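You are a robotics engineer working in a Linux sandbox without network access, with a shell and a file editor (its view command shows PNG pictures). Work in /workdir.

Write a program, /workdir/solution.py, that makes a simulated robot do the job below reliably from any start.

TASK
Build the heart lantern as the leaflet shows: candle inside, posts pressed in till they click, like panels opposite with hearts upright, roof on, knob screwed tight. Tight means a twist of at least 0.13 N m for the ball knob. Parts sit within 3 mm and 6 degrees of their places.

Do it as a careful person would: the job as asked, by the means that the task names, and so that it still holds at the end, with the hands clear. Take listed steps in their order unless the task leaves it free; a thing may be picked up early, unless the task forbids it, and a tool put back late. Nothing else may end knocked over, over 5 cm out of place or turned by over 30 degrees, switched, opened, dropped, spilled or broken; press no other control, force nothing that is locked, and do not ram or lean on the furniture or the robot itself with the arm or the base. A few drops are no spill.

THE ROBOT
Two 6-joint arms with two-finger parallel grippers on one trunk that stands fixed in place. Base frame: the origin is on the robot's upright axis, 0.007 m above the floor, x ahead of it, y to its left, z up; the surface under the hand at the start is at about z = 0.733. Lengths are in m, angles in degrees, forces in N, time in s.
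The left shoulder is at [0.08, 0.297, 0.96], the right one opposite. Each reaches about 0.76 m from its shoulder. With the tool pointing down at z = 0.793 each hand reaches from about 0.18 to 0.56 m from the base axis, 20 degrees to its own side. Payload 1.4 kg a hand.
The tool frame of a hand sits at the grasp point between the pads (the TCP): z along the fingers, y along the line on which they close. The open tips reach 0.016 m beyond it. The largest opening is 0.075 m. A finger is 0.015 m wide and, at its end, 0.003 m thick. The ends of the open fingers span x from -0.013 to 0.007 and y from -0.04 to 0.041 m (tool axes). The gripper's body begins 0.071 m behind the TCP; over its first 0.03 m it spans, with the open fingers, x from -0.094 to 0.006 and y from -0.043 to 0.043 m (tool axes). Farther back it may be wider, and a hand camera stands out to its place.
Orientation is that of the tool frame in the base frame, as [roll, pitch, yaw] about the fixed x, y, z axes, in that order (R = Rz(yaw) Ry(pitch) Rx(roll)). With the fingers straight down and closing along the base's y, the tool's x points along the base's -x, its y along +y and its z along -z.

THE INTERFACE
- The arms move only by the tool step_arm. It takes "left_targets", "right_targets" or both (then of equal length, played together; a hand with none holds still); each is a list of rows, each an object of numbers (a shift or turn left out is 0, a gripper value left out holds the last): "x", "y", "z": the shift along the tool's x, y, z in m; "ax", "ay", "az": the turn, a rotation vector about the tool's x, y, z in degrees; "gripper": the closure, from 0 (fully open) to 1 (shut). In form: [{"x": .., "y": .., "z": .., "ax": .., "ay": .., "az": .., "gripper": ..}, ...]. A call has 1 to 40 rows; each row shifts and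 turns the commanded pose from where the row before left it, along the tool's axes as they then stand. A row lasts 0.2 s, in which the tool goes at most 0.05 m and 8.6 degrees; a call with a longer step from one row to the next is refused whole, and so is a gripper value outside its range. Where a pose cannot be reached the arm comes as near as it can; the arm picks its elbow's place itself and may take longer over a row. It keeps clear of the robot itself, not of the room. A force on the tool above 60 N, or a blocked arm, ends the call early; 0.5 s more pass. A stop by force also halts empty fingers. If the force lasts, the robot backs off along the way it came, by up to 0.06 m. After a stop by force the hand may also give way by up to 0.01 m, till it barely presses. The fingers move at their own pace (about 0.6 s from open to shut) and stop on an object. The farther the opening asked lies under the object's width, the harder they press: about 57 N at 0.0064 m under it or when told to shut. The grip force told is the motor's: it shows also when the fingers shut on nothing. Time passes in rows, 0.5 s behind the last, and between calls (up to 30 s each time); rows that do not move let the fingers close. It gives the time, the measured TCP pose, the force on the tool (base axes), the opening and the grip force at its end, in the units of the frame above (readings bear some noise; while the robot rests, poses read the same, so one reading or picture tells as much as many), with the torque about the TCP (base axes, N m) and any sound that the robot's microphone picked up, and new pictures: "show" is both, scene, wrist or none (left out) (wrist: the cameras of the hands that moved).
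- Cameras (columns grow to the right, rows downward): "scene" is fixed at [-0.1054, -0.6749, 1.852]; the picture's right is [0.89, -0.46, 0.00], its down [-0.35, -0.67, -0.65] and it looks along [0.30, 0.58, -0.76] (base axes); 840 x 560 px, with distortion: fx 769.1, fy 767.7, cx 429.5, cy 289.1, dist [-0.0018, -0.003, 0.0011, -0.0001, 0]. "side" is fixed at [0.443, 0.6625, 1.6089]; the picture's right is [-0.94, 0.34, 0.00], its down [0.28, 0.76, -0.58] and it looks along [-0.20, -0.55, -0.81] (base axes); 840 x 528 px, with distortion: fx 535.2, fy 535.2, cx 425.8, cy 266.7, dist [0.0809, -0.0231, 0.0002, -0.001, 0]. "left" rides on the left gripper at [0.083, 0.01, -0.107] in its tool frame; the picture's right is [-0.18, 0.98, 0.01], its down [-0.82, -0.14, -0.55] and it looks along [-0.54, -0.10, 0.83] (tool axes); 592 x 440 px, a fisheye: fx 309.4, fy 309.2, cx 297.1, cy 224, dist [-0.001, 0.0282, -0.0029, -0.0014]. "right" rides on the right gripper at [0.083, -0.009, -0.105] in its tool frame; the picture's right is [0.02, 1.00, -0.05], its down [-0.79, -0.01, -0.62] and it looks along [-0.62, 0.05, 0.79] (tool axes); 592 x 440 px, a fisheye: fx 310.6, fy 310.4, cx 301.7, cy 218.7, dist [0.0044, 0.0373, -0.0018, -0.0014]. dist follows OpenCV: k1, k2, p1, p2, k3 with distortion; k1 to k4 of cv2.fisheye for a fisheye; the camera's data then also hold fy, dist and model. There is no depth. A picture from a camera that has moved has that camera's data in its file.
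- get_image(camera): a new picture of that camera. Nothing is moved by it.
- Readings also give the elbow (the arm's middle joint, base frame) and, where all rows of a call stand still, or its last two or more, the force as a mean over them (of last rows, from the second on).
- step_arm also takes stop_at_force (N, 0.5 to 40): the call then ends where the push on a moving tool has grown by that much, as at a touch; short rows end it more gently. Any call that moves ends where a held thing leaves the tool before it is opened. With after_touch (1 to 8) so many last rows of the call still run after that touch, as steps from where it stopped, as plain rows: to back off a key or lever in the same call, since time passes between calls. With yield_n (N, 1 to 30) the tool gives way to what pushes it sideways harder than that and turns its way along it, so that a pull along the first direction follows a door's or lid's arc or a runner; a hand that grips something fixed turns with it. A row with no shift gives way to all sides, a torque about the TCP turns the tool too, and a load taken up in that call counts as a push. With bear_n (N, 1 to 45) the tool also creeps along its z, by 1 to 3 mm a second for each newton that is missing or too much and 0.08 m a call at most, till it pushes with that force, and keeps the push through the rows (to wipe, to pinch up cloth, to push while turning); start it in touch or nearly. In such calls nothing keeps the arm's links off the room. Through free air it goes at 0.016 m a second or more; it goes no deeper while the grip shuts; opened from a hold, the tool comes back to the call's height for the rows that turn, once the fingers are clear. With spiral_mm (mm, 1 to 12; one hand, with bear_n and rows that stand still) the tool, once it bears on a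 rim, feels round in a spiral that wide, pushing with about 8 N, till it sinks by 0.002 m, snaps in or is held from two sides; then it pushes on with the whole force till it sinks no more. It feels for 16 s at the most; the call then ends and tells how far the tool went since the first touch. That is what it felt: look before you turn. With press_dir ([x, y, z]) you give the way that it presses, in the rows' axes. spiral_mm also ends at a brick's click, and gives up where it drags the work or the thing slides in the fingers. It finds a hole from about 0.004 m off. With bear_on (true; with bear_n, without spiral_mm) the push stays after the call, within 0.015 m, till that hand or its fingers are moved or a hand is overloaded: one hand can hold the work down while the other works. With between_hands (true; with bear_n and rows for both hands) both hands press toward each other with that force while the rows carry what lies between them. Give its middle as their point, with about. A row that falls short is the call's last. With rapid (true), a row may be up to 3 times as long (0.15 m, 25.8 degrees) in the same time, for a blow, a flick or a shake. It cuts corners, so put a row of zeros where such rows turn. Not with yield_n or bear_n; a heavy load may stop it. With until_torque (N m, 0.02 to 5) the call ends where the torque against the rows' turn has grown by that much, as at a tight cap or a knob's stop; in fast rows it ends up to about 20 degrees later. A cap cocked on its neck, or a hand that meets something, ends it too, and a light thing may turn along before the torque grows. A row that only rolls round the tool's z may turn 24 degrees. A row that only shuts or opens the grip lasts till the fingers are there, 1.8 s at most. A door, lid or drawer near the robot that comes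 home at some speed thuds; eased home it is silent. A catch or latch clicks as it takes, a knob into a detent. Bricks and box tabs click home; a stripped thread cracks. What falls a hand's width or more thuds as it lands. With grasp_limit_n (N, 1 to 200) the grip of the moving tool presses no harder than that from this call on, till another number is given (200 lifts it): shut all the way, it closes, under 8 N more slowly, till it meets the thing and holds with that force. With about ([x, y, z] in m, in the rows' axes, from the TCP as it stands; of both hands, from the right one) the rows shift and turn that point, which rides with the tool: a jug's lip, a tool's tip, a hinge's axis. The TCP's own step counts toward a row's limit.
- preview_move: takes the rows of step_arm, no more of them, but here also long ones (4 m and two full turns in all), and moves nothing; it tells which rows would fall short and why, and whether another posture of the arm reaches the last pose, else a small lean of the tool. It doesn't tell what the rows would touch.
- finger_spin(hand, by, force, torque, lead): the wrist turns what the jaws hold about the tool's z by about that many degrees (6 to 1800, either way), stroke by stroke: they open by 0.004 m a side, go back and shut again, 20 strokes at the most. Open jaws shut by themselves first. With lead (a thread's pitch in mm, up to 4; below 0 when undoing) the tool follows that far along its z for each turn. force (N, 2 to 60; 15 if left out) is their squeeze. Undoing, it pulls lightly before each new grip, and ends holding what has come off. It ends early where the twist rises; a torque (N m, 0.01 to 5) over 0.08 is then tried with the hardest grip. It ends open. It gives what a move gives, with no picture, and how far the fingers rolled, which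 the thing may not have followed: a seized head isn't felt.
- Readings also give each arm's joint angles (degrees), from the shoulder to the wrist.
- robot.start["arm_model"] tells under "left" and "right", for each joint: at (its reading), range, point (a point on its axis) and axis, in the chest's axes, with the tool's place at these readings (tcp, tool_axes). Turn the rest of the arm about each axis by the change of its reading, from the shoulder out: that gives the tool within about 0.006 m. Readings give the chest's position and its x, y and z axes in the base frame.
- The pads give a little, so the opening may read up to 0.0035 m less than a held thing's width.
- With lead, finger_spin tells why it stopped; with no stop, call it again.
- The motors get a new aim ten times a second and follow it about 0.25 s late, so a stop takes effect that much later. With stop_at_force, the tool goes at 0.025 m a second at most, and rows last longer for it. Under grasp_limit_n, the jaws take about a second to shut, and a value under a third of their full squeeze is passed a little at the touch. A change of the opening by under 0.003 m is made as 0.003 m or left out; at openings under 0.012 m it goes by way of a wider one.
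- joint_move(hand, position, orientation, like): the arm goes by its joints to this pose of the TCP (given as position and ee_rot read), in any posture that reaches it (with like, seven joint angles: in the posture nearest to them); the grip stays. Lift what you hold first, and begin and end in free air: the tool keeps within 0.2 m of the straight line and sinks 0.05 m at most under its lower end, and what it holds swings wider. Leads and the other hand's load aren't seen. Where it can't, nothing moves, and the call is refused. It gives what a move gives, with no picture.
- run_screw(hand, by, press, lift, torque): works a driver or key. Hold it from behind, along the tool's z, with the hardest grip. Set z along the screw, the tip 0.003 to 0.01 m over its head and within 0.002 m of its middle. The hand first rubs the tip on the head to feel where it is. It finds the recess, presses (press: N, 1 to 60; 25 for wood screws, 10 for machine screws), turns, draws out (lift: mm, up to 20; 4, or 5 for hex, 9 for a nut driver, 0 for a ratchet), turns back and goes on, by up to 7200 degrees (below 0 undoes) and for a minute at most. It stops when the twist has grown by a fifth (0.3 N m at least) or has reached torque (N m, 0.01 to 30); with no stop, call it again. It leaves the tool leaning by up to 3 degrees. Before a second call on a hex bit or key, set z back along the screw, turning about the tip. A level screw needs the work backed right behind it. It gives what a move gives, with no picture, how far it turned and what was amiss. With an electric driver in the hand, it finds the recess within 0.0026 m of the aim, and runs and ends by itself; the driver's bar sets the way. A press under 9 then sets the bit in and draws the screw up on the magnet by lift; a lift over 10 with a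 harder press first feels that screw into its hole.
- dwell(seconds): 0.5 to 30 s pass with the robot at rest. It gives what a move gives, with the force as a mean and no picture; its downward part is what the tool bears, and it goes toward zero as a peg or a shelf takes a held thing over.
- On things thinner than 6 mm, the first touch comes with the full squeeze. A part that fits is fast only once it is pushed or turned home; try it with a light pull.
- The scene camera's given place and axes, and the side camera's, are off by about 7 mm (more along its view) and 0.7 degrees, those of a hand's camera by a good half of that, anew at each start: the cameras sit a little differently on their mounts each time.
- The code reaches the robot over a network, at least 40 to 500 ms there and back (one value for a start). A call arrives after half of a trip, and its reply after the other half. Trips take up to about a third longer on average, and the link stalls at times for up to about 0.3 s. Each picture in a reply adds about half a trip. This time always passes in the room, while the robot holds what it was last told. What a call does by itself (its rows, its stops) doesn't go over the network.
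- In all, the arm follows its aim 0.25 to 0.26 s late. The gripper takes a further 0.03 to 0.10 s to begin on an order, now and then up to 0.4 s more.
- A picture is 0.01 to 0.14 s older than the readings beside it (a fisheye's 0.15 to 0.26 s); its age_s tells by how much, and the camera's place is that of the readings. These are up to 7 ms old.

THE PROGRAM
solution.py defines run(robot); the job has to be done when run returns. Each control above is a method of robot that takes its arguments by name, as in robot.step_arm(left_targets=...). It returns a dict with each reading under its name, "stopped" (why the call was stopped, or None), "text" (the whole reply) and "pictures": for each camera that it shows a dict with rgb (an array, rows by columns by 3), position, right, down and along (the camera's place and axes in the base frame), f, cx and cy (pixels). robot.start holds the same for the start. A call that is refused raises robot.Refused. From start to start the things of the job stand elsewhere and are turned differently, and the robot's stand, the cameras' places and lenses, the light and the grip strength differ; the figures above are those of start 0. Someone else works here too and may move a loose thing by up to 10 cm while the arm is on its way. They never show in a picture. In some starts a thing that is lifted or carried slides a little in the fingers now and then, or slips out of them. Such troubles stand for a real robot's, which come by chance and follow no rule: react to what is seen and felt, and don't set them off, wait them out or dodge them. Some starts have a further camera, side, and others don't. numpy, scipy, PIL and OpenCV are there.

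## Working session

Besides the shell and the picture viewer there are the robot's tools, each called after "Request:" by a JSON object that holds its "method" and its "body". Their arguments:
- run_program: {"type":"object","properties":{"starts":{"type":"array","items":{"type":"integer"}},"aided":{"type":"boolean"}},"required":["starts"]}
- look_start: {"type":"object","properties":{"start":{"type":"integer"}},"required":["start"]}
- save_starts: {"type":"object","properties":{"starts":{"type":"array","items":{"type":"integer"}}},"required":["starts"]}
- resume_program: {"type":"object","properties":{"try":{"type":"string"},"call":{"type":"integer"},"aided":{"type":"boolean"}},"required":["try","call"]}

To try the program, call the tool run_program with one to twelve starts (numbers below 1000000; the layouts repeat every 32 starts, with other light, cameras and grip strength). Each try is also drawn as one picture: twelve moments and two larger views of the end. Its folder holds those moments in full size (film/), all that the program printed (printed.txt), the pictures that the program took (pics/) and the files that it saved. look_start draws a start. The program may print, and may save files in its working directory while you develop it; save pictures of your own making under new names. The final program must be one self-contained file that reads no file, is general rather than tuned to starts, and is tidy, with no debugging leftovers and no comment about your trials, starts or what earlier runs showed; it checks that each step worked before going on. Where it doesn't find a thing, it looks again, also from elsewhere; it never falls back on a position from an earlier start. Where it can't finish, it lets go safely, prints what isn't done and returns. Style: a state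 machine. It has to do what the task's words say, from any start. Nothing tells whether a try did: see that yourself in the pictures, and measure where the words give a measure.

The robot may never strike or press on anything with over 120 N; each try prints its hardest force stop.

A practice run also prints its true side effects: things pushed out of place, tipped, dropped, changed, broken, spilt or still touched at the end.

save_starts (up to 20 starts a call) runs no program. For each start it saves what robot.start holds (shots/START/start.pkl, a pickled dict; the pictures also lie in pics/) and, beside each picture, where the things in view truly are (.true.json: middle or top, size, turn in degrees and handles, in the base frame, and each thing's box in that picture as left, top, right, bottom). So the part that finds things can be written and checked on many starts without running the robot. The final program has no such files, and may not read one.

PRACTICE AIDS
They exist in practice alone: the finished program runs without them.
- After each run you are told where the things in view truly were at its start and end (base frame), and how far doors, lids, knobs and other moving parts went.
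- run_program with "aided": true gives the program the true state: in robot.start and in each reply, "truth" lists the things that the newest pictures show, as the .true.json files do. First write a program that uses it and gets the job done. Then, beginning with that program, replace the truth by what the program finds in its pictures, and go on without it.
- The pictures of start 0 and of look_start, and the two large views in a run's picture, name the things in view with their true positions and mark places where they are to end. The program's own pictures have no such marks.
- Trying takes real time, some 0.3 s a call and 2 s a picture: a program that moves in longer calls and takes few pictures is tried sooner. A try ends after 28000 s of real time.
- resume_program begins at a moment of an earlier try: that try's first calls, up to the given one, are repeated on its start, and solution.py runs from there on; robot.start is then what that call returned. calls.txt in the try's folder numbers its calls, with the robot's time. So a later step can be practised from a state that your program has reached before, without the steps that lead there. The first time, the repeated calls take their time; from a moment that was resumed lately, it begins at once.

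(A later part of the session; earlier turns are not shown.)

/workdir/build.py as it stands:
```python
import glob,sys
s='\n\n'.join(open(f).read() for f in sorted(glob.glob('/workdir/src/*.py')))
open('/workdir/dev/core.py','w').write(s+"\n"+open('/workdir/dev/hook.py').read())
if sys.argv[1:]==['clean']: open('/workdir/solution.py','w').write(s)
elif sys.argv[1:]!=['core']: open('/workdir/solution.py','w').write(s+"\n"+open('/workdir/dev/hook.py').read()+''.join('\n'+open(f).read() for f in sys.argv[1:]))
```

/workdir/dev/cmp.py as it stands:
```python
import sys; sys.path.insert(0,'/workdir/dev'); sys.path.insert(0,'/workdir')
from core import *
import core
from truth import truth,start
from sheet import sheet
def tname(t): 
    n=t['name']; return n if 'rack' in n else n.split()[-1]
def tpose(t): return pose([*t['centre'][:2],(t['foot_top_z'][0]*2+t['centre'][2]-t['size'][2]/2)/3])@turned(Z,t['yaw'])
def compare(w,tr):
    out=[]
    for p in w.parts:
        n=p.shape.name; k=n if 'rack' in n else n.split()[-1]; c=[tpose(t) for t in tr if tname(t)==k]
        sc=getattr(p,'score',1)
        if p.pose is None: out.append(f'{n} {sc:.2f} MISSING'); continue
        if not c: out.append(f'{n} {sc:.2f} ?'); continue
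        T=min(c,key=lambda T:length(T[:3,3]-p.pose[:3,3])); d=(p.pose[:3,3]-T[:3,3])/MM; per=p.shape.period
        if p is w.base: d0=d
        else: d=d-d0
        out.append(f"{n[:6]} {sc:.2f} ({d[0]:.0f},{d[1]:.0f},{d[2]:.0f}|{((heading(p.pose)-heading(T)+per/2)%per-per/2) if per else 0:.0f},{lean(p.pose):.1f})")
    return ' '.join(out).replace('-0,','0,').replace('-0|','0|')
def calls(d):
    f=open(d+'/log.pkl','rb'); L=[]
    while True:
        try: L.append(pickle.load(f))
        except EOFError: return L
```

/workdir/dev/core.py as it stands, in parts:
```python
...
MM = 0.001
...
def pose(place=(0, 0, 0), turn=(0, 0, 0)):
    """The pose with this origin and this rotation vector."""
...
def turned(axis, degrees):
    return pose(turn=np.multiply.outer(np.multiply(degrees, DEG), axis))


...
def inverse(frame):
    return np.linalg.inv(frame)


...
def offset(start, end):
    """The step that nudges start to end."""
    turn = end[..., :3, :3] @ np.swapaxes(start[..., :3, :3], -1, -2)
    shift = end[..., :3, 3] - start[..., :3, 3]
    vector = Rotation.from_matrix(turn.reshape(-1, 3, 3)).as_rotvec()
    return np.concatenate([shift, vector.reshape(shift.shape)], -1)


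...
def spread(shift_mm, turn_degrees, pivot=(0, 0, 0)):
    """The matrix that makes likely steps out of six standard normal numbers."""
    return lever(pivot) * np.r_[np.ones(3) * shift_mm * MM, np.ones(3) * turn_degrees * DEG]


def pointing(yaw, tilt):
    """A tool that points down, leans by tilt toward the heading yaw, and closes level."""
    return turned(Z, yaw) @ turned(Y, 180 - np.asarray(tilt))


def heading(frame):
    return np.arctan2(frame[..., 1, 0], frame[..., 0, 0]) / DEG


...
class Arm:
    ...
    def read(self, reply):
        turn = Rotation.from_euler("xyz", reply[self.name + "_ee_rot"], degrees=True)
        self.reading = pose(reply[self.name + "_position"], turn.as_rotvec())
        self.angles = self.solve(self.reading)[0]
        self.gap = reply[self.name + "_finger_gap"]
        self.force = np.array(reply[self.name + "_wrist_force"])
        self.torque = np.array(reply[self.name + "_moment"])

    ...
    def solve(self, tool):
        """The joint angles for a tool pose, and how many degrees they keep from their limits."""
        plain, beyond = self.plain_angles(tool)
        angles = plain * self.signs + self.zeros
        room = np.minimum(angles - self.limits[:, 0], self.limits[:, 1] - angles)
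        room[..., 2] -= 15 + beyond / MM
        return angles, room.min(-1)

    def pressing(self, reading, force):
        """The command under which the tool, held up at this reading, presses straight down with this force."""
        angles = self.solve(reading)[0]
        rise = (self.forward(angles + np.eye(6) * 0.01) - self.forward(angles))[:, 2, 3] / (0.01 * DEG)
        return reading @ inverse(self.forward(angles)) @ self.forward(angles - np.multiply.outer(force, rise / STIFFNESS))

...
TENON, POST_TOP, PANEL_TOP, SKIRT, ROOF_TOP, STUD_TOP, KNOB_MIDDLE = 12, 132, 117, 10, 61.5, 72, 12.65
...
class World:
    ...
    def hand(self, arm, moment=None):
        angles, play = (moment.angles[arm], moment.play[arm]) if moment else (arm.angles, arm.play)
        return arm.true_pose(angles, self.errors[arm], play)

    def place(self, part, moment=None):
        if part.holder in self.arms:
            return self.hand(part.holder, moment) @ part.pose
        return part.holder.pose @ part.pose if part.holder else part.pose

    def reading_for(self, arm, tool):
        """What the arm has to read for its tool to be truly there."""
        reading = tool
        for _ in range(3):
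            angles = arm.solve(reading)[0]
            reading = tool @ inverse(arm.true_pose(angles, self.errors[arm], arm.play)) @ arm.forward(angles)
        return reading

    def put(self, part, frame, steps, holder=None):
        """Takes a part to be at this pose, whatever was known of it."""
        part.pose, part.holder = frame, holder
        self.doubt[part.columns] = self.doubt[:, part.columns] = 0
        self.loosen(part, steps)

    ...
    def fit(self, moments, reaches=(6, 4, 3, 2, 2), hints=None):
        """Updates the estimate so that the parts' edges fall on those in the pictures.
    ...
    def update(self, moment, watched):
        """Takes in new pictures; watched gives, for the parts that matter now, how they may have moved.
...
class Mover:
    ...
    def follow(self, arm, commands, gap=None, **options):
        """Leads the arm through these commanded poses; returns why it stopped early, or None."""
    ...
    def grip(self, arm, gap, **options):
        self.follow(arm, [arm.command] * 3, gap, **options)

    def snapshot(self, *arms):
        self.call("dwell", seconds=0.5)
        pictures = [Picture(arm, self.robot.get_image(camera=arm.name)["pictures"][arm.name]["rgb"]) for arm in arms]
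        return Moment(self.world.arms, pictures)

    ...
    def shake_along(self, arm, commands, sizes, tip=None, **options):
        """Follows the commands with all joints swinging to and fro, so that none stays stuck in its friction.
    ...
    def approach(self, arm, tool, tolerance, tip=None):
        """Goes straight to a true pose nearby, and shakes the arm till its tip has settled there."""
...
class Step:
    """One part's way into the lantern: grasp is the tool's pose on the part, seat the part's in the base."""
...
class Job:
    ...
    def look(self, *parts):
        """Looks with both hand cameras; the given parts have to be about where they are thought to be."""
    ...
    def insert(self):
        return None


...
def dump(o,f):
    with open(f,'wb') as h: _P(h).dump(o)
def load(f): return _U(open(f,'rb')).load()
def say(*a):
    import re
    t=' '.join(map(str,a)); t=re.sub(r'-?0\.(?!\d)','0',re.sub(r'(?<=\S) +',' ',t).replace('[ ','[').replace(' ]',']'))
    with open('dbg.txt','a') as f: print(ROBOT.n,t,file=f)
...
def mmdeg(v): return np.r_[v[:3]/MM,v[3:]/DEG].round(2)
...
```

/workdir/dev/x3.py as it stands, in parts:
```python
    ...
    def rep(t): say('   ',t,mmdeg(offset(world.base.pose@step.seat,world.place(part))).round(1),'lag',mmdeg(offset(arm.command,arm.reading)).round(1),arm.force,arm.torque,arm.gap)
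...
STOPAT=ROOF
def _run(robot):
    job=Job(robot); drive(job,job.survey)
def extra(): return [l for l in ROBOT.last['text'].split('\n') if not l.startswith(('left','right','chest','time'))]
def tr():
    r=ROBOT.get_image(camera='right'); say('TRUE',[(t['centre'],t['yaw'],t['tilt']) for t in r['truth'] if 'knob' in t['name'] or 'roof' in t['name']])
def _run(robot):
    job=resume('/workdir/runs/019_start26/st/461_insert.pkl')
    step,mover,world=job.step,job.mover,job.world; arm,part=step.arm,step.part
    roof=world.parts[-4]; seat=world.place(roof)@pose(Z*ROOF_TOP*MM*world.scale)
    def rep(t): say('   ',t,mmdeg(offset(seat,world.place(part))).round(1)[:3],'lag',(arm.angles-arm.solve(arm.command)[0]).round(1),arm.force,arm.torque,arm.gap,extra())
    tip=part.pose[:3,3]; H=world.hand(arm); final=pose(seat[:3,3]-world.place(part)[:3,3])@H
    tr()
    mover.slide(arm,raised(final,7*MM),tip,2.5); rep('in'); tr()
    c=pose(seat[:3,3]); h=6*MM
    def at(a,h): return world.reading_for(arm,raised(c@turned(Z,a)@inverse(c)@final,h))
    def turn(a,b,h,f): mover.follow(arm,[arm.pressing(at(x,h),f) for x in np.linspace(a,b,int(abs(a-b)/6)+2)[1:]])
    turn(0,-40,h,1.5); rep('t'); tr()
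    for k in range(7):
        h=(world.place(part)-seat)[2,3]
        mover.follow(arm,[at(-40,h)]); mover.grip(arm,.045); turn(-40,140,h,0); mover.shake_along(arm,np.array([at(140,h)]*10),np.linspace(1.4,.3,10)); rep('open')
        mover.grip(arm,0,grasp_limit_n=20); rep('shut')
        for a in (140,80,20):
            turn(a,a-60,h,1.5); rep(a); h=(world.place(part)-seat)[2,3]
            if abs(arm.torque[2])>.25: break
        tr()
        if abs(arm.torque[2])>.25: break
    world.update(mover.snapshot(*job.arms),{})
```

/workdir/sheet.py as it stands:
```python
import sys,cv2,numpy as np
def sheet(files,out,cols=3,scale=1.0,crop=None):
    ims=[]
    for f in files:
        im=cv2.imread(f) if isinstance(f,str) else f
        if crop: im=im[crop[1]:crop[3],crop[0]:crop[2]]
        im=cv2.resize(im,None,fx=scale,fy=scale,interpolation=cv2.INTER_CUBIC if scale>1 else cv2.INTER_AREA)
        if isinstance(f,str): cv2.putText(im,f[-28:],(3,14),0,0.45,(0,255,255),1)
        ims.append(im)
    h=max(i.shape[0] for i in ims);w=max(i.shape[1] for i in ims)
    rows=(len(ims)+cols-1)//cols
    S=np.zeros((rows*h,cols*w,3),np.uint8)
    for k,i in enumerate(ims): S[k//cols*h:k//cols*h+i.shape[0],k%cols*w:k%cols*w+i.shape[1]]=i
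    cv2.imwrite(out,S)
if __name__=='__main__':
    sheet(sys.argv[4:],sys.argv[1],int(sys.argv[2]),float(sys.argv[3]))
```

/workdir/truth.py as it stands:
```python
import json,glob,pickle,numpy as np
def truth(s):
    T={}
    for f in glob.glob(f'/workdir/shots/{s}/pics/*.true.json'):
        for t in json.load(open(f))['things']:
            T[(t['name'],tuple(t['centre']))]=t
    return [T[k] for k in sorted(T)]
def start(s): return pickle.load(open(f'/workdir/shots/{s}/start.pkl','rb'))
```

```bash
cd /workdir
python3 - <<'E'
s=open('dev/x3.py').read()
a=s.index("    for k in range(7):\n        h=")
s=s[:a]+'''    hits=0
    for k in range(13):
        h=(world.place(part)-seat)[2,3]
        mover.follow(arm,[at(-40,h)]); mover.grip(arm,.045); turn(-40,140,h,0); mover.shake_along(arm,np.array([at(140,h)]*10),np.linspace(1.4,.3,10))
        mover.grip(arm,0,grasp_limit_n=20)
        d=180 if k<8 else 18
        if k==8: dump((job,c,final,seat,h),'k8.pkl'); say('DUMP')
        for a in range(140,-40,-d):
            turn(a,a-d,h,1.5); h=(world.place(part)-seat)[2,3]
            hits+=abs(arm.torque[2])>.14
            if hits: rep(a); tr()
            elif k>=8: say(a,round(h*1000,1),(arm.angles-arm.solve(arm.command)[0])[5].round(1),arm.torque[2])
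            if hits>5: break
        if hits>5: break
    say(ROBOT.last['left_finger_force']); world.update(mover.snapshot(*job.arms),{})
'''
open('dev/x3.py','w').write(s)
E
python3 build.py dev/x3.py
```

```text
(no output)
```

Request:
{"method": "resume_program", "body": {"try": "019_start26", "call": 461, "aided": true}}

```text
start 26: the program ran to its end; ended at 1206 s after 131 calls; force stops 0; side effects: lantern knob is still touched; picture: runs/022_start26/film.png
truly, at the start (base frame, m): lantern base middle [0.405, 0.092, 0.755], turned 102.0 degrees; flameless candle middle [0.345, 0.518, 0.779], turned 23.0 degrees; lantern panel middle [0.387, 0.451, 0.803], turned 15.0 degrees; lantern panel middle [0.395, 0.399, 0.803], turned -165.0 degrees; lantern panel middle [0.421, 0.299, 0.803], turned -165.0 degrees; lantern panel middle [0.398, 0.371, 0.803], turned -171.0 degrees; lantern roof middle [0.384, -0.123, 0.775], turned 100.0 degrees; lantern post middle [0.6, 0.031, 0.811], turned 89.0 degrees; lantern post middle [0.599, -0.025, 0.811], turned 89.0 degrees; lantern post middle [0.598, -0.081, 0.811], turned 95.0 degrees; lantern post middle [0.596, -0.138, 0.811], turned 175.0 degrees; ball knob middle [0.257, 0.246, 0.754], turned 53.0 degrees; lantern project board middle [0.43, 0.144, 0.736], turned -76.0 degrees; panel rack middle [0.402, 0.374, 0.754], turned -75.0 degrees; post rack middle [0.598, -0.053, 0.751], turned -91.0 degrees; lantern leaflet middle [0.757, 0.205, 0.861], turned -78.0 degrees
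truly, at the end (base frame, m): lantern base middle [0.395, 0.083, 0.755], turned 97.0 degrees; flameless candle middle [0.394, 0.083, 0.802], turned 24.0 degrees; lantern panel middle [0.441, 0.09, 0.818], turned -83.0 degrees; lantern panel middle [0.348, 0.078, 0.818], turned 97.0 degrees; lantern roof middle [0.394, 0.082, 0.9], turned 97.0 degrees; lantern post middle [0.436, 0.136, 0.814], turned 97.0 degrees; lantern post middle [0.343, 0.124, 0.814], turned -173.0 degrees; lantern post middle [0.447, 0.042, 0.814], turned 96.0 degrees; lantern post middle [0.354, 0.031, 0.814], turned -173.0 degrees; ball knob middle [0.394, 0.082, 0.938], turned -160.0 degrees; lantern project board middle [0.429, 0.144, 0.736], turned -76.0 degrees; post rack middle [0.593, -0.056, 0.751], turned -91.0 degrees; panel rack middle [0.401, 0.374, 0.754], turned -75.0 degrees; lantern leaflet middle [0.757, 0.205, 0.861], turned -78.0 degrees
```

```bash
cd /workdir && d=$(ls -dt runs/* | head -1); echo $d; grep -v STATE $d/dbg.txt | cut -c1-250 | tail -n +6; ls $d/dbg
```

```text
runs/022_start26
519 DUMP
520 140 -0.1 0.0 0.07
521 122 0.5 0.0 0.08
522 104 0.4 0.3 0.06
523 86 -0.3 0.5 0.0
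524 68 0.0 0.5 0.08
525 50 -0.0 0.6 0.09
526 32 -0.2 0.7 0.1
527 14 -0.1 0.8 0.04
528 -4 -0.6 0.3 0.06
529 -22 -0.4 0.6 0.09
535 140 -1.8 0.1 0.01
536 122 -2.3 -0.0 0.04
537 104 -2.4 0.1 0.03
538 86 -1.8 -0.1 0.05
539 68 -2.3 -0.4 0.05
540 50 -2.4 -0.4 0.04
541 32 -2.8 -0.0 0.02
542 14 -2.8 -0.0 0.02
543 -4 -4.3 -0.1 0.02
544 -22 -3.9 -0.2 0.1
550 140 -4.5 0.4 0.01
551 122 -5.0 0.0 0.01
552 104 -4.3 -0.2 0.03
553 86 -4.3 -0.2 0.04
554 68 -4.7 -0.3 0.05
555 50 -5.6 -0.1 0.01
556 32 -5.1 -0.3 0.01
557 14 -5.5 0.0 0.03
558 -4 -5.8 -0.2 0.04
559 -22 -5.3 -0.1 0.03
565 140 -6.0 0.5 0.0
566 122 -6.7 0.1 0.02
567 104 -6.8 0.2 0.01
568 86 -6.7 0.0 -0.06
569 68 -7.0 0.1 0.06
570 50 -6.8 -0.2 0.04
571 32 -7.2 -0.0 0.02
572 14 -7.3 0.1 0.02
573 -4 -7.5 0.3 0.04
574 -22 -7.6 -0.2 0.02
580 140 -8.4 0.1 0.07
581 122 -9.4 -0.1 0.04
582 104 -9.5 0.1 0.02
583 86 -9.6 -0.1 0.03
584 68 -9.1 -0.0 -0.01
585 50 -9.7 -0.1 0.06
586 32 -9.9 -0.0 0.02
587 14 -11.0 -0.1 0.0
588 -4 -10.7 0.0 0.08
589 -22 -10.5 -0.1 0.06
589 41.5
592   look 
592.jpg
```

View /workdir/runs/022_start26/dbg/592.jpg

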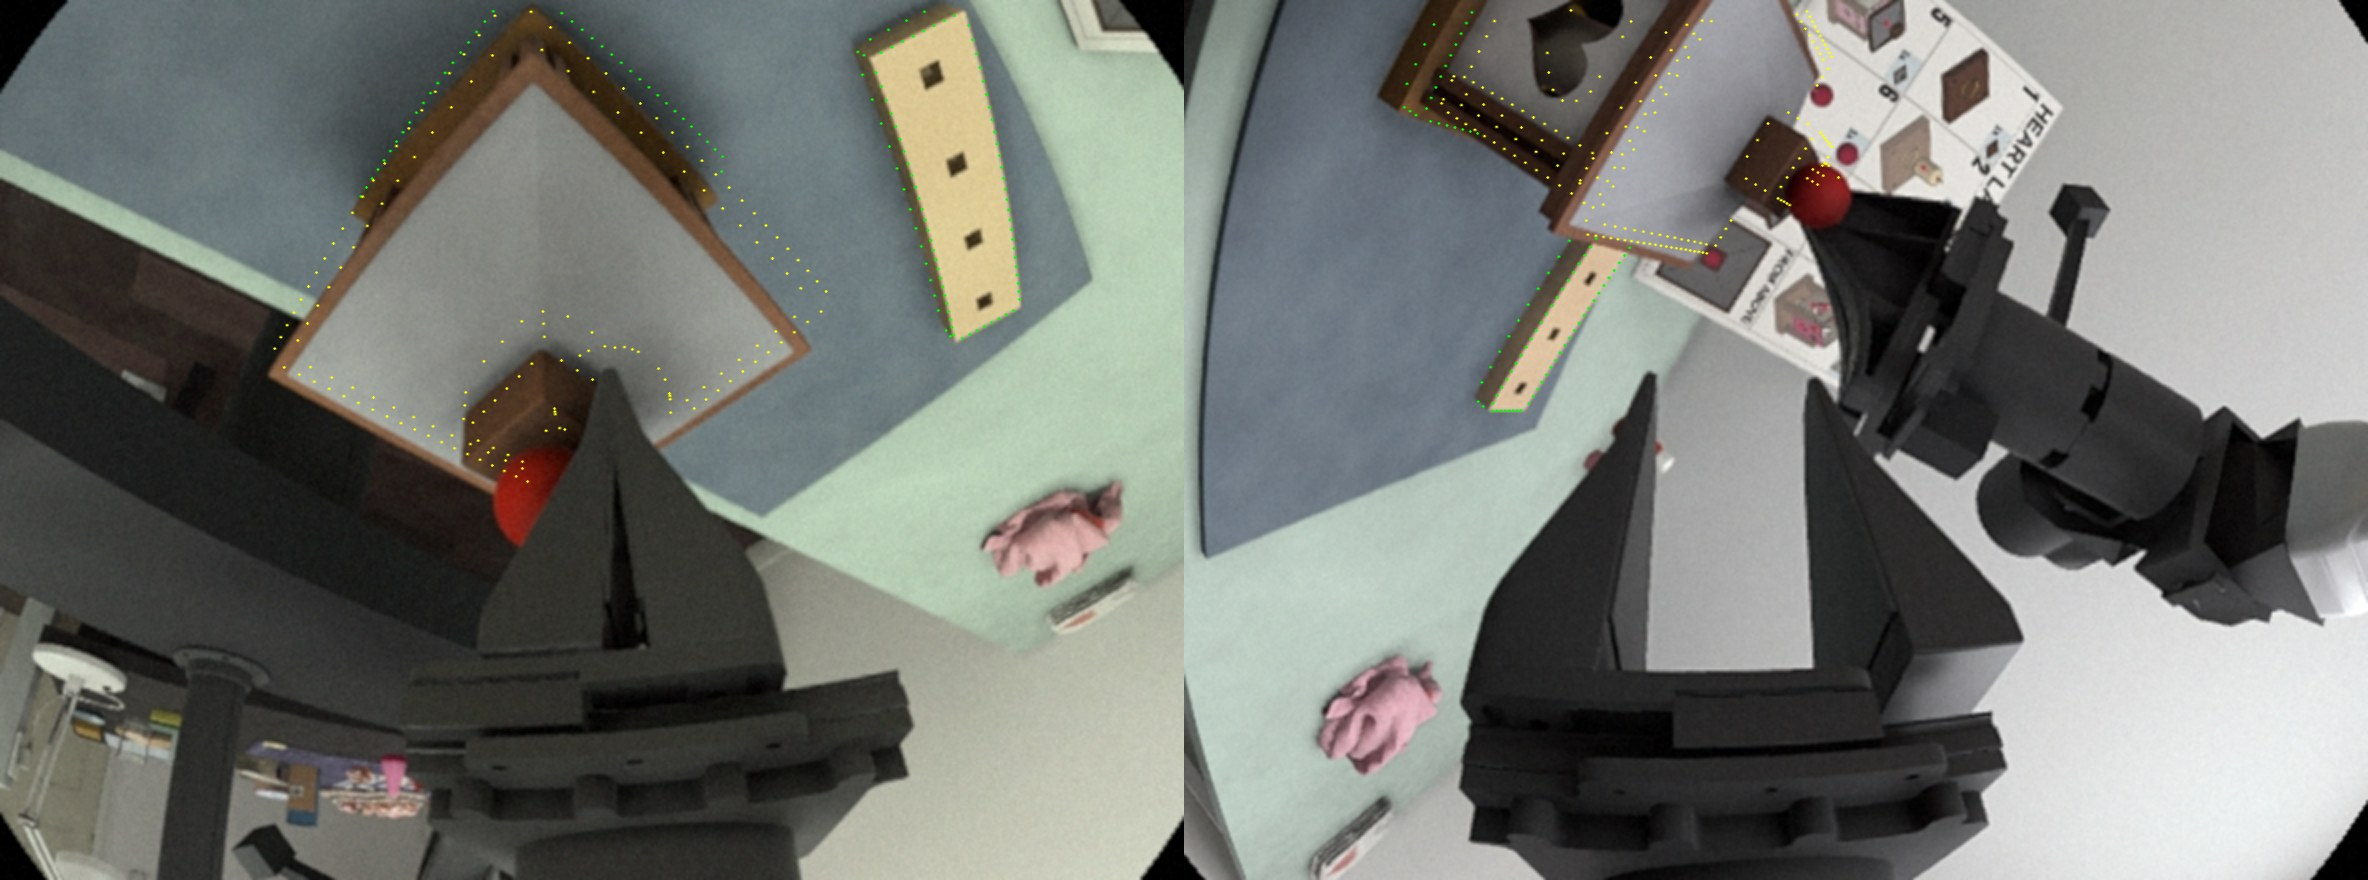

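```bash
cd /workdir && export OMP_NUM_THREADS=1 OPENBLAS_NUM_THREADS=1 && python3 - <<'E'
import sys,re; sys.path.insert(0,'/workdir/dev')
from cmp import *
L=calls('runs/022_start26')
for n,(name,k,r) in enumerate(L,461):
    if 'grasp_limit_n' in k or 'grasp_limit_n' in L[n-462][1]: print(n,r['left_position'],r['left_finger_gap'],r['left_finger_force'],r['left_wrist_force'],r['left_moment'],r['time_s'])
E
```

```text
471 [0.4056, 0.1017, 0.9466] 0.027 16.1 [-1.9, 0.6, 0.4] [0.06, 0.01, 0.05] 884.1
472 [0.4047, 0.0989, 0.9456] 0.027 16.1 [2.4, -2.2, 2.6] [-0.09, -0.06, 0.05] 891.0
477 [0.4041, 0.1001, 0.9463] 0.027 16.1 [0.3, -0.2, 1.1] [0.03, -0.01, -0.06] 905.8
478 [0.4059, 0.1004, 0.9449] 0.027 16.8 [4.9, -3.4, 2.3] [0.02, -0.06, 0.06] 912.8
483 [0.4061, 0.1024, 0.9446] 0.027 16.0 [-5.1, 4.3, -0.3] [-0.01, -0.03, -0.03] 927.6
484 [0.405, 0.099, 0.9432] 0.027 16.5 [4.7, -2.9, 2.9] [0.11, 0.15, 0.08] 934.6
489 [0.4049, 0.1005, 0.9433] 0.027 16.2 [6.8, -4.2, 2.2] [0.12, 0.14, -0.04] 949.6
490 [0.4061, 0.1006, 0.942] 0.027 16.3 [4.6, -2.2, 3.2] [0.08, -0.01, 0.11] 956.6
495 [0.406, 0.1014, 0.9431] 0.027 16.2 [-0.1, -0.9, 0.3] [-0.01, 0.01, -0.02] 971.5
496 [0.4049, 0.0988, 0.9419] 0.027 15.8 [1.9, 0.2, 1.5] [-0.06, 0.02, 0.07] 978.5
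501 [0.4058, 0.103, 0.9417] 0.027 16.1 [-5.9, 1.7, -0.1] [0.01, 0.0, 0.03] 993.3
502 [0.4049, 0.0984, 0.9405] 0.027 16.2 [3.7, -0.6, 1.5] [-0.1, 0.01, -0.05] 1000.9
507 [0.4054, 0.1018, 0.9418] 0.027 16.2 [-3.4, 2.2, -1.0] [0.01, 0.0, 0.0] 1015.7
508 [0.4037, 0.0983, 0.9406] 0.027 16.4 [-3.1, 0.7, 0.7] [-0.06, -0.08, 0.08] 1022.7
513 [0.4054, 0.1022, 0.9408] 0.027 15.9 [2.9, -1.6, 0.6] [0.03, 0.0, 0.03] 1037.5
514 [0.4043, 0.0986, 0.9396] 0.027 16.2 [-2.3, 1.9, -0.7] [-0.12, 0.07, 0.0] 1044.6
519 [0.4065, 0.1032, 0.9412] 0.0268 16.2 [5.8, -3.8, 2.4] [0.06, 0.0, 0.04] 1059.8
520 [0.4073, 0.1032, 0.9405] 0.0268 16.5 [-5.8, 2.7, 0.7] [0.01, -0.18, 0.07] 1062.0
534 [0.4129, 0.1147, 0.9404] 0.0 3.6 [1.5, 1.8, 0.4] [0.07, -0.01, 0.01] 1093.2
535 [0.4149, 0.1161, 0.9385] 0.0 4.8 [-5.0, 5.8, -0.9] [-0.02, -0.04, 0.01] 1094.8
549 [0.4131, 0.1117, 0.9366] 0.0 0.0 [1.8, 1.0, 0.7] [0.07, -0.01, -0.02] 1125.1
550 [0.4143, 0.1128, 0.9357] 0.0 0.1 [-0.2, 3.3, 0.1] [0.12, 0.01, 0.01] 1126.6
564 [0.4117, 0.1113, 0.9346] 0.0 6.2 [1.8, 2.1, 0.4] [0.03, -0.02, 0.01] 1157.0
565 [0.4133, 0.1116, 0.9342] 0.0 6.2 [1.0, 0.6, -0.1] [0.05, -0.02, 0.0] 1158.5
579 [0.4111, 0.1099, 0.9325] 0.0 41.4 [2.7, 1.5, 0.4] [0.0, -0.03, 0.03] 1188.6
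580 [0.4122, 0.1099, 0.9319] 0.0 41.3 [6.3, -1.7, 2.1] [0.07, 0.01, 0.07] 1190.2
```

```bash
cd /workdir && python3 - <<'E'
s=open('dev/x3.py').read()
a=s.rindex("def _run(robot):")
s=s[:a]+'''def _run(robot):
    job,c,final,seat,h=load('/workdir/runs/022_start26/k8.pkl'); ROBOT.n=519
    step,mover,world=job.step,job.mover,job.world; arm,part=step.arm,step.part; roof=world.parts[-4]; s=world.scale*MM
    def rep(t): say('   ',t,mmdeg(offset(world.place(part)@grasp,world.hand(arm))).round(1)[:3],'lag',(arm.angles-arm.solve(arm.command)[0]).round(1),arm.force,arm.torque,arm.gap,extra())
    grasp=pose(Z*KNOB_MIDDLE*s)@pointing(0,10)@pose((3*MM,0,-6.5*MM))
    world.put(part,pose(roof.pose[:3,3]+Z*ROOF_TOP*s),spread(1,0),world.base)
    hits=0
    for k in range(4):
        mover.grip(arm,.05); job.look(world.base,roof,part); part.pose=pose(part.pose[:3,3]); say('knob on roof',(inverse(roof.pose)@part.pose)[:3,3]/s-Z*ROOF_TOP)
        def at(a): return world.reading_for(arm,pose(world.place(part)[:3,3])@turned(Z,a)@grasp)
        now=(heading(arm.reading)+360)%360-180; say(now)
        mover.follow(arm,at(np.linspace(now,60,26))); mover.approach(arm,pose(world.place(part)[:3,3])@turned(Z,60)@grasp,1*MM)
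        mover.grip(arm,0,grasp_limit_n=LIM); rep('shut'); tr()
        for a in range(60,-120,-15):
            mover.follow(arm,[arm.pressing(at(x),1.5) for x in (a-5,a-10,a-15)]); hits+=abs(arm.torque[2])>.14
            if hits: rep(a); tr()
            else: say(a,(arm.angles-arm.solve(arm.command)[0])[5].round(1),arm.torque[2])
            if hits>5: break
        tr()
        if hits>5: break
    say(ROBOT.last['left_finger_force']); world.update(mover.snapshot(*job.arms),{})
LIM=20
'''
open('dev/x3.py','w').write(s)
E
python3 build.py dev/x3.py
```

```text
(no output)
```

Request:
{"method": "resume_program", "body": {"try": "022_start26", "call": 519, "aided": true}}

```text
start 26: the program ran to its end; ended at 1160 s after 69 calls; force stops 0; side effects: lantern roof is still touched; lantern knob is still touched; picture: runs/023_start26/film.png
truly, at the start (base frame, m): lantern base middle [0.405, 0.092, 0.755], turned 102.0 degrees; flameless candle middle [0.345, 0.518, 0.779], turned 23.0 degrees; lantern panel middle [0.387, 0.451, 0.803], turned 15.0 degrees; lantern panel middle [0.395, 0.399, 0.803], turned -165.0 degrees; lantern panel middle [0.421, 0.299, 0.803], turned -165.0 degrees; lantern panel middle [0.398, 0.371, 0.803], turned -171.0 degrees; lantern roof middle [0.384, -0.123, 0.775], turned 100.0 degrees; lantern post middle [0.6, 0.031, 0.811], turned 89.0 degrees; lantern post middle [0.599, -0.025, 0.811], turned 89.0 degrees; lantern post middle [0.598, -0.081, 0.811], turned 95.0 degrees; lantern post middle [0.596, -0.138, 0.811], turned 175.0 degrees; ball knob middle [0.257, 0.246, 0.754], turned 53.0 degrees; lantern project board middle [0.43, 0.144, 0.736], turned -76.0 degrees; panel rack middle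 [0.402, 0.374, 0.754], turned -75.0 degrees; post rack middle [0.598, -0.053, 0.751], turned -91.0 degrees; lantern leaflet middle [0.757, 0.205, 0.861], turned -78.0 degrees
truly, at the end (base frame, m): lantern base middle [0.404, 0.092, 0.755], turned 101.0 degrees; flameless candle middle [0.403, 0.092, 0.802], turned 28.0 degrees; lantern panel middle [0.45, 0.102, 0.818], turned -79.0 degrees; lantern panel middle [0.358, 0.084, 0.818], turned 101.0 degrees; lantern roof middle [0.404, 0.092, 0.9], turned 100.0 degrees; lantern post middle [0.441, 0.147, 0.814], turned 102.0 degrees; lantern post middle [0.349, 0.129, 0.814], turned -168.0 degrees; lantern post middle [0.459, 0.056, 0.814], turned 100.0 degrees; lantern post middle [0.367, 0.037, 0.814], turned -168.0 degrees; ball knob middle [0.404, 0.092, 0.938], turned -32.0 degrees; lantern project board middle [0.43, 0.144, 0.736], turned -76.0 degrees; post rack middle [0.593, -0.056, 0.751], turned -91.0 degrees; panel rack middle [0.402, 0.374, 0.754], turned -75.0 degrees; lantern leaflet middle [0.757, 0.205, 0.861], turned -78.0 degrees
Traceback (most recent call last):
  File "solution.py", line 1457, in run
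    try: _G['_run'](ROBOT)
         ~~~~~~~~~~^^^^^^^
  File "solution.py", line 1527, in _run
    say(ROBOT.last['left_finger_force']); world.update(mover.snapshot(*job.arms),{})
        ~~~~~~~~~~^^^^^^^^^^^^^^^^^^^^^
KeyError: 'left_finger_force'
```

```bash
cd /workdir && d=$(ls -dt runs/* | head -1); echo $d; grep -v STATE $d/dbg.txt | cut -c1-200
```

```text
runs/023_start26
523   look base [0.86 0] [-0.8 1.1 0.1 0 0 0.4] roof [0.84 0.88 0.7] [-0.6 -1.9 -0.3 0 -0.1 0.1] knob [0.93 0] [0.1 -1.4 1. 0 0 0] 
523 knob on roof [0.68 0.43 1.37]
523 61.20000000000002
525    approach 0 [0.6 -0.4 -1.1 0 0.1 -0.3]
526     shut [1.3 -2.3 1.2] lag [0.1 -0.3 0.2 0.1 0.2 0.2] [1.1 -0.1 -0.1] [0 0.08 0.03] 0.0268 []
527 TRUE [([0.403, 0.091, 0.9], 102.0, 0), ([0.403, 0.091, 0.939], 22.0, 0)]
528 60 0.5 0.04
529 45 0.2 0.06
530 30 0.6 0.1
531 15 0.3 -0.01
532 0 0.3 0.11
533 -15 0.3 0.03
534 -30 0.5 0.02
535 -45 0.6 0.07
536 -60 0.7 0.02
537 -75 0.6 0.02
538 -90 0.4 0.11
539 -105 0.7 0.07
540 TRUE [([0.404, 0.092, 0.9], 101.0, 0), ([0.404, 0.092, 0.938], -157.0, 0)]
544   look base [0.88 0] [0.5 -0.3 0.1 0 0 -0.5] roof [0.86 0] [1. 0.8 0 0.1 -0.1 -1.] knob [0.95 0] [0.1 0.4 -0.1 0 0 0] 
544 knob on roof [-0.09 0.05 1.19]
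544 -119.60000000000002
546    approach 0 [1.2 0.8 0.6 0.1 -0.1 0.3]
547    approach 1 [-0.4 0.2 -1.2 -0.1 0.2 0]
548     shut [1.4 -3.6 -0.3] lag [0.2 0.2 -0.3 0.3 0.1 0.2] [-3.6 3.2 -0.1] [-0.05 -0.04 0.06] 0.027 []
549 TRUE [([0.404, 0.092, 0.9], 101.0, 0), ([0.404, 0.092, 0.938], -157.0, 0)]
550 60 0.5 0.04
551 45 0.3 0.07
552 30 0.3 0.03
553 15 0.4 0.03
554 0 0.4 0.06
555 -15 0.7 0.04
556 -30 0.7 0.08
557 -45 0.7 0.06
558 -60 0.1 0.06
559 -75 0.6 0.06
560 -90 0.3 0.03
561 -105 0.8 0.05
562 TRUE [([0.404, 0.092, 0.9], 101.0, 0), ([0.404, 0.092, 0.938], 24.0, 0)]
566   look base [0.84 0.44 0.19] [-0.4 0.2 0.1 0 0 0.2] roof [0.86 0] [1.2 -0.6 -0.2 -0.1 0 0.3] knob [0.92 0] [1.2 -0.5 -0.4 0 0.1 0] 
566 knob on roof [0.06 0.09 0.93]
566 -119.5
568    approach 0 [1.3 0.3 0.6 0 -0.3 0.2]
569    approach 1 [0 -0.3 0.4 -0.1 -0.1 0]
570     shut [2.6 -1.6 -1.1] lag [-0.1 0.2 0 0 0.1 0.1] [-3.1 2.1 -0.4] [-0.04 -0.08 -0.03] 0.0268 []
571 TRUE [([0.405, 0.092, 0.9], 101.0, 0), ([0.405, 0.092, 0.938], 24.0, 0)]
572 60 0.3 0.0
573 45 0.4 0.06
574     30 [-1.1 -0.6 -1.2] lag [0 -0.6 0.2 0 -0.2 1.1] [2.6 -1.8 2.2] [0.03 0.02 0.16] 0.027 []
575 TRUE [([0.404, 0.092, 0.9], 100.0, 0), ([0.404, 0.092, 0.938], -19.0, 0)]
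576     15 [-1.8 0.2 -1.] lag [-0.1 -0.6 0.3 0.1 -0.5 1.4] [-0.6 0.6 0.3] [0.05 -0.03 0.22] 0.027 []
577 TRUE [([0.404, 0.092, 0.9], 100.0, 0), ([0.404, 0.092, 0.938], -27.0, 0)]
578     0 [0.2 1.3 -1.] lag [0 -0.5 0.1 -0.2 0 1.2] [2.7 -0.6 1.6] [0.05 0.02 0.18] 0.0266 []
579 TRUE [([0.404, 0.092, 0.9], 100.0, 0), ([0.404, 0.092, 0.938], -27.0, 0)]
580     -15 [-0.1 2.4 -1.] lag [-0.2 -0.3 -0.2 0.2 -0.4 1.4] [-4.1 1. 0.1] [0.02 -0.02 0.19] 0.0272 []
581 TRUE [([0.404, 0.092, 0.9], 100.0, 0), ([0.404, 0.092, 0.938], -30.0, 0)]
582     -30 [0.8 2.4 -1.] lag [0 -0.3 -0.2 -0.1 -0.1 1.6] [0.6 -1.1 3.] [0.01 -0.1 0.15] 0.0266 []
583 TRUE [([0.404, 0.092, 0.9], 100.0, 0), ([0.404, 0.092, 0.938], -30.0, 0)]
584     -45 [1. 3.4 -0.9] lag [0 -0.3 -0.2 0.1 -0.1 1.7] [1.2 -1.5 1.2] [-0.02 -0.07 0.12] 0.0268 []
585 TRUE [([0.404, 0.092, 0.9], 100.0, 0), ([0.404, 0.092, 0.938], -31.0, 0)]
586     -60 [1.1 5.8 -1.1] lag [0 -0.4 0 0.2 0.2 1.5] [-3.8 1.9 -0.1] [-0.04 -0.07 0.23] 0.0272 []
587 TRUE [([0.404, 0.092, 0.9], 100.0, 0), ([0.404, 0.092, 0.938], -32.0, 0)]
588 TRUE [([0.404, 0.092, 0.9], 100.0, 0), ([0.404, 0.092, 0.938], -32.0, 0)]
588 Traceback (most recent call last):
  File "solution.py", line 1457, in run
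    try: _G['_run'](ROBOT)
         ~~~~~~~~~~^^^^^^^
  File "solution.py", line 1527, in _run
    say(ROBOT.last['left_finger_force']); world.update(mover.snapshot(*job.arms),{})
        ~~~~~~~~~~^^^^^^^^^^^^^^^^^^^^^
KeyError: 'left_finger_force'
```

```bash
cd /workdir && python3 - <<'E'
s=open('dev/x3.py').read()
s=s.replace('''            if hits: rep(a); tr()
''','''            if hits:
                mover.grip(arm,0,grasp_limit_n=200); say(ROBOT.last['left_finger_force'])
                for x in range(a-15,a-100,-4):
                    mover.follow(arm,[arm.pressing(at(x),1.5 if x>a-50 else 6)]*2); rep(x); tr()
                return
''').replace("            else: say(a,(arm.angles-arm.solve(arm.command)[0])[5].round(1),arm.torque[2])\n","").replace("say('TRUE',[(t['centre'],t['yaw'],t['tilt'])","say('TRUE',[(t['yaw'],t['tilt'])")
open('dev/x3.py','w').write(s)
E
python3 build.py dev/x3.py
```

```text
(no output)
```

Request:
{"method": "resume_program", "body": {"try": "022_start26", "call": 519, "aided": true}}

```text
start 26: the program ran to its end; ended at 1191 s after 103 calls; force stops 0; side effects: lantern roof is still touched; lantern knob is still touched; picture: runs/024_start26/film.png
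truly, at the start (base frame, m): lantern base middle [0.405, 0.092, 0.755], turned 102.0 degrees; flameless candle middle [0.345, 0.518, 0.779], turned 23.0 degrees; lantern panel middle [0.387, 0.451, 0.803], turned 15.0 degrees; lantern panel middle [0.395, 0.399, 0.803], turned -165.0 degrees; lantern panel middle [0.421, 0.299, 0.803], turned -165.0 degrees; lantern panel middle [0.398, 0.371, 0.803], turned -171.0 degrees; lantern roof middle [0.384, -0.123, 0.775], turned 100.0 degrees; lantern post middle [0.6, 0.031, 0.811], turned 89.0 degrees; lantern post middle [0.599, -0.025, 0.811], turned 89.0 degrees; lantern post middle [0.598, -0.081, 0.811], turned 95.0 degrees; lantern post middle [0.596, -0.138, 0.811], turned 175.0 degrees; ball knob middle [0.257, 0.246, 0.754], turned 53.0 degrees; lantern project board middle [0.43, 0.144, 0.736], turned -76.0 degrees; panel rack middle [0.402, 0.374, 0.754], turned -75.0 degrees; post rack middle [0.598, -0.053, 0.751], turned -91.0 degrees; lantern leaflet middle [0.757, 0.205, 0.861], turned -78.0 degrees
truly, at the end (base frame, m): lantern base middle [0.404, 0.098, 0.755], turned 84.0 degrees; flameless candle middle [0.403, 0.099, 0.802], turned 11.0 degrees; lantern panel middle [0.45, 0.093, 0.818], turned -96.0 degrees; lantern panel middle [0.409, 0.145, 0.818], turned 174.0 degrees; lantern panel middle [0.398, 0.052, 0.818], turned 174.0 degrees; lantern panel middle [0.357, 0.103, 0.818], turned 84.0 degrees; lantern roof middle [0.404, 0.098, 0.9], turned 82.0 degrees; lantern post middle [0.455, 0.139, 0.814], turned 84.0 degrees; lantern post middle [0.362, 0.15, 0.814], turned 174.0 degrees; lantern post middle [0.445, 0.046, 0.814], turned 83.0 degrees; lantern post middle [0.352, 0.057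, 0.814], turned 174.0 degrees; ball knob middle [0.404, 0.098, 0.938], turned -58.0 degrees; lantern project board middle [0.43, 0.144, 0.736], turned -76.0 degrees; post rack middle [0.593, -0.056, 0.751], turned -91.0 degrees; panel rack middle [0.402, 0.374, 0.754], turned -75.0 degrees; lantern leaflet middle [0.757, 0.205, 0.861], turned -78.0 degrees
```

```bash
cd /workdir && d=$(ls -dt runs/* | head -1); echo $d; grep -v STATE $d/dbg.txt | cut -c1-200 | tail -n 47 | paste - - | cut -c1-200
```

```text
runs/024_start26
571     shut [1.8 -3.3 -0.2] lag [0.1 0 0.1 -0.1 0 0.2] [0.7 0.2 0.9] [0.03 -0.03 0.02] 0.027 []	572 TRUE [(101.0, 0), (24.0, 0)]
578 52.1	579     -15 [2. 0.7 -0.8] lag [-0.1 -0.3 -0.2 -0.4 -0.2 1.] [0.7 -0.9 2.7] [0 -0.05 0.12] 0.0263 []
580 TRUE [(100.0, 0), (-26.0, 0)]	581     -19 [1.8 0.6 -0.8] lag [-0.1 -0.3 -0.3 -0.3 -0.2 1.6] [0.1 -0.6 1.] [0 -0.03 0.19] 0.0263 []
582 TRUE [(100.0, 0), (-29.0, 0)]	583     -23 [1.7 0.7 -0.8] lag [-0.1 -0.4 -0.1 -0.5 0 2.1] [1.4 -2. 1.1] [0.04 0.07 0.19] 0.0263 []
584 TRUE [(100.0, 0), (-33.0, 0)]	585     -27 [1.7 1.1 -0.9] lag [-0.1 -0.4 0 -0.6 0 2.2] [1.4 -2.9 1.8] [0.08 0.05 0.17] 0.0263 []
586 TRUE [(100.0, 0), (-36.0, 0)]	587     -31 [1.4 1.1 -0.6] lag [-0.1 -0.5 0.1 -0.5 0 2.3] [5.7 -2.8 4.] [0.04 0.04 0.29] 0.0263 []
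588 TRUE [(100.0, 0), (-40.0, 0)]	589     -35 [1.1 2.7 -0.8] lag [-0.2 -0.3 -0.2 -0.1 0.1 2.6] [0.7 -0.2 1.5] [-0.04 -0.03 0.35] 0.0263 []
590 TRUE [(96.0, 0), (-44.0, 0)]	591     -39 [1. 3.8 -0.7] lag [-0.2 -0.4 0 -0.1 0.2 2.7] [4.7 -2.2 3.7] [-0.01 0.12 0.4] 0.0263 []
592 TRUE [(93.0, 0), (-47.0, 0)]	593     -43 [0.8 4.6 -0.8] lag [-0.3 -0.5 0.1 -0.1 0.1 2.6] [1.4 -0.2 2.] [0.04 0.08 0.4] 0.0263 []
594 TRUE [(89.0, 0), (-51.0, 0)]	595     -47 [1.1 5.2 -0.8] lag [-0.4 -0.4 0 0 0.2 2.7] [0 -0.2 1.3] [0 0.01 0.34] 0.0263 []
596 TRUE [(85.0, 0), (-55.0, 0)]	597     -51 [1.2 5.7 -1.3] lag [-0.4 -1.4 -1.1 0.7 0.4 3.5] [-2.2 1.8 3.7] [0 -0.1 0.49] 0.0265 []
598 TRUE [(84.0, 0), (-56.0, 0)]	599     -55 [0.9 6.3 -1.3] lag [-0.4 -1.2 -1.4 1.2 0.4 3.5] [-1.4 0 4.3] [0.04 -0.11 0.51] 0.0266 []
600 TRUE [(83.0, 0), (-56.0, 0)]	601     -59 [0.5 7.2 -1.2] lag [-0.4 -1.4 -1. 1.1 0.5 3.] [0.4 0.6 7.7] [0.04 -0.26 0.47] 0.0266 []
602 TRUE [(83.0, 0), (-57.0, 0)]	603     -63 [0.1 8. -1.3] lag [-0.3 -1.4 -1. 1.3 0.6 2.6] [-0.4 0.5 4.8] [0.03 -0.13 0.37] 0.0266 []
604 TRUE [(83.0, 0), (-57.0, 0)]	605     -67 [0.7 8. -1.5] lag [-0.3 -1.5 -0.9 1. 0.6 2.4] [-1.8 -1. 4.9] [0.06 -0.12 0.29] 0.0265 []
606 TRUE [(83.0, 0), (-57.0, 0)]	607     -71 [1.3 7.6 -1.4] lag [-0.2 -1.4 -1. 0.9 0.7 2.7] [-0.2 -1. 7.3] [0.12 -0.14 0.37] 0.0263 []
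608 TRUE [(83.0, 0), (-57.0, 0)]	609     -75 [1.4 7.4 -1.4] lag [-0.3 -1.5 -0.9 0.7 0.7 3.3] [-1.5 -0.3 4.6] [0.11 -0.18 0.45] 0.0263 []
610 TRUE [(83.0, 0), (-57.0, 0)]	611     -79 [1.5 7.9 -1.4] lag [-0.2 -1.5 -0.8 0.7 0.8 3.5] [-2.5 0.9 4.9] [0.06 -0.13 0.48] 0.0263 []
612 TRUE [(83.0, 0), (-57.0, 0)]	613     -83 [1.6 8.7 -1.4] lag [-0.3 -1.6 -0.6 0.6 0.8 3.7] [-0.7 -0.7 4.6] [0.07 -0.15 0.48] 0.0265 []
614 TRUE [(83.0, 0), (-57.0, 0)]	615     -87 [1.8 9.2 -1.6] lag [-0.2 -1.6 -0.7 0.7 1.1 3.5] [-0.9 0.7 5.2] [0.05 -0.13 0.39] 0.0265 []
616 TRUE [(83.0, 0), (-57.0, 0)]	617     -91 [2.2 9.6 -1.6] lag [-0.3 -1.5 -0.8 0.8 1.1 3.7] [0 -0.1 5.3] [0.05 -0.2 0.5] 0.0266 []
618 TRUE [(82.0, 0), (-58.0, 0)]	619     -95 [2.7 10.2 -1.2] lag [-0.3 -1.4 -1. 1. 1.1 3.5] [0.8 -2.1 6.1] [0.07 -0.13 0.52] 0.0266 []
620 TRUE [(82.0, 0), (-58.0, 0)]	621     -99 [3.2 11.1 -1.3] lag [-0.4 -1.6 -0.7 0.8 1.2 3.3] [-0.2 -0.5 7.6] [0.03 -0.1 0.48] 0.0266 []
622 TRUE [(82.0, 0), (-58.0, 0)]	
```

```bash
cd /workdir
cat truth.py; export OMP_NUM_THREADS=1 OPENBLAS_NUM_THREADS=1; python3 - <<'E'
from truth import *
for t in truth(6): print({k:v for k,v in t.items() if k!='box'})
for s in range(32):
    T={t['name'].split()[-1]:t for t in truth(s)}
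    l=T.get('leaflet'); print(s,l and (l['centre'],l['yaw']),T['board']['centre'][:2],T['board']['size'][:2],T['board']['yaw'],end=' | ' if s%2==0 else '\n')
E
```

```text
import json,glob,pickle,numpy as np
def truth(s):
    T={}
    for f in glob.glob(f'/workdir/shots/{s}/pics/*.true.json'):
        for t in json.load(open(f))['things']:
            T[(t['name'],tuple(t['centre']))]=t
    return [T[k] for k in sorted(T)]
def start(s): return pickle.load(open(f'/workdir/shots/{s}/start.pkl','rb'))
{'name': 'ball knob', 'centre': [0.671, -0.233, 0.75], 'size': [0.029, 0.029, 0.027], 'yaw': 110.0, 'tilt': 44, 'foot_top_z': [0.728, 0.773]}
{'name': 'flameless candle', 'centre': [0.544, 0.16, 0.784], 'size': [0.044, 0.044, 0.079], 'yaw': -68.0, 'tilt': 0, 'foot_top_z': [0.744, 0.823]}
{'name': 'lantern base', 'centre': [0.347, 0.104, 0.759], 'size': [0.132, 0.132, 0.03], 'yaw': 171.0, 'tilt': 0, 'foot_top_z': [0.744, 0.774]}
{'name': 'lantern panel', 'centre': [0.404, 0.237, 0.808], 'size': [0.085, 0.004, 0.113], 'yaw': -58.0, 'tilt': 0, 'foot_top_z': [0.752, 0.865]}
{'name': 'lantern panel', 'centre': [0.449, 0.265, 0.808], 'size': [0.085, 0.004, 0.113], 'yaw': -58.0, 'tilt': 0, 'foot_top_z': [0.752, 0.865]}
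{'name': 'lantern panel', 'centre': [0.499, 0.284, 0.808], 'size': [0.085, 0.004, 0.113], 'yaw': -58.0, 'tilt': 0, 'foot_top_z': [0.752, 0.865]}
{'name': 'lantern panel', 'centre': [0.539, 0.322, 0.808], 'size': [0.085, 0.004, 0.113], 'yaw': -58.0, 'tilt': 0, 'foot_top_z': [0.752, 0.865]}
{'name': 'lantern post', 'centre': [0.515, -0.281, 0.816], 'size': [0.019, 0.019, 0.128], 'yaw': 173.0, 'tilt': 0, 'foot_top_z': [0.753, 0.88]}
{'name': 'lantern post', 'centre': [0.516, -0.223, 0.816], 'size': [0.019, 0.019, 0.128], 'yaw': -97.0, 'tilt': 0, 'foot_top_z': [0.753, 0.88]}
{'name': 'lantern post', 'centre': [0.516, -0.165, 0.816], 'size': [0.019, 0.019, 0.128], 'yaw': -94.0, 'tilt': 0, 'foot_top_z': [0.753, 0.88]}
{'name': 'lantern post', 'centre': [0.516, -0.107, 0.816], 'size': [0.019, 0.019, 0.128], 'yaw': 179.0, 'tilt': 0, 'foot_top_z': [0.753, 0.88]}
{'name': 'lantern project board', 'centre': [0.421, 0.061, 0.739], 'size': [0.771, 0.352, 0.009], 'yaw': -91.0, 'tilt': 0, 'foot_top_z': [0.735, 0.744]}
{'name': 'lantern roof', 'centre': [0.36, -0.288, 0.779], 'size': [0.137, 0.137, 0.07], 'yaw': 43.0, 'tilt': 0, 'foot_top_z': [0.744, 0.814]}
{'name': 'panel rack', 'centre': [0.471, 0.279, 0.757], 'size': [0.193, 0.106, 0.027], 'yaw': 32.0, 'tilt': 0, 'foot_top_z': [0.744, 0.771]}
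{'name': 'pink t-shirt', 'centre': [0.455, -0.741, 0.763], 'corners': [[0.571, -0.791, 0.742], [0.461, -0.642, 0.773], [0.365, -0.662, 0.748], [0.438, -0.852, 0.746]], 'top_z': 0.808, 'own_corners': [[0.392, -0.722, 0.737], [0.42, -0.81, 0.737], [0.45, -0.837, 0.736], [0.412, -0.659, 0.736]], 'lies_open': 0.2, 'neck': [0.554, -0.763, 0.737]}
{'name': 'post rack', 'centre': [0.516, -0.194, 0.754], 'size': [0.222, 0.058, 0.02], 'yaw': -90.0, 'tilt': 0, 'foot_top_z': [0.744, 0.764]}
0 ([0.667, 0.228, 0.865], -90.0) [0.338, 0.171] [0.765, 0.338] -78.0 | 1 None [0.433, 0.076] [0.8, 0.354] -76.0
2 None [0.432, -0.053] [0.788, 0.342] -101.0 | 3 None [0.416, -0.137] [0.781, 0.343] -101.0Traceback (most recent call last):
  File "<stdin>", line 5, in <module>
KeyError: 'board'
```

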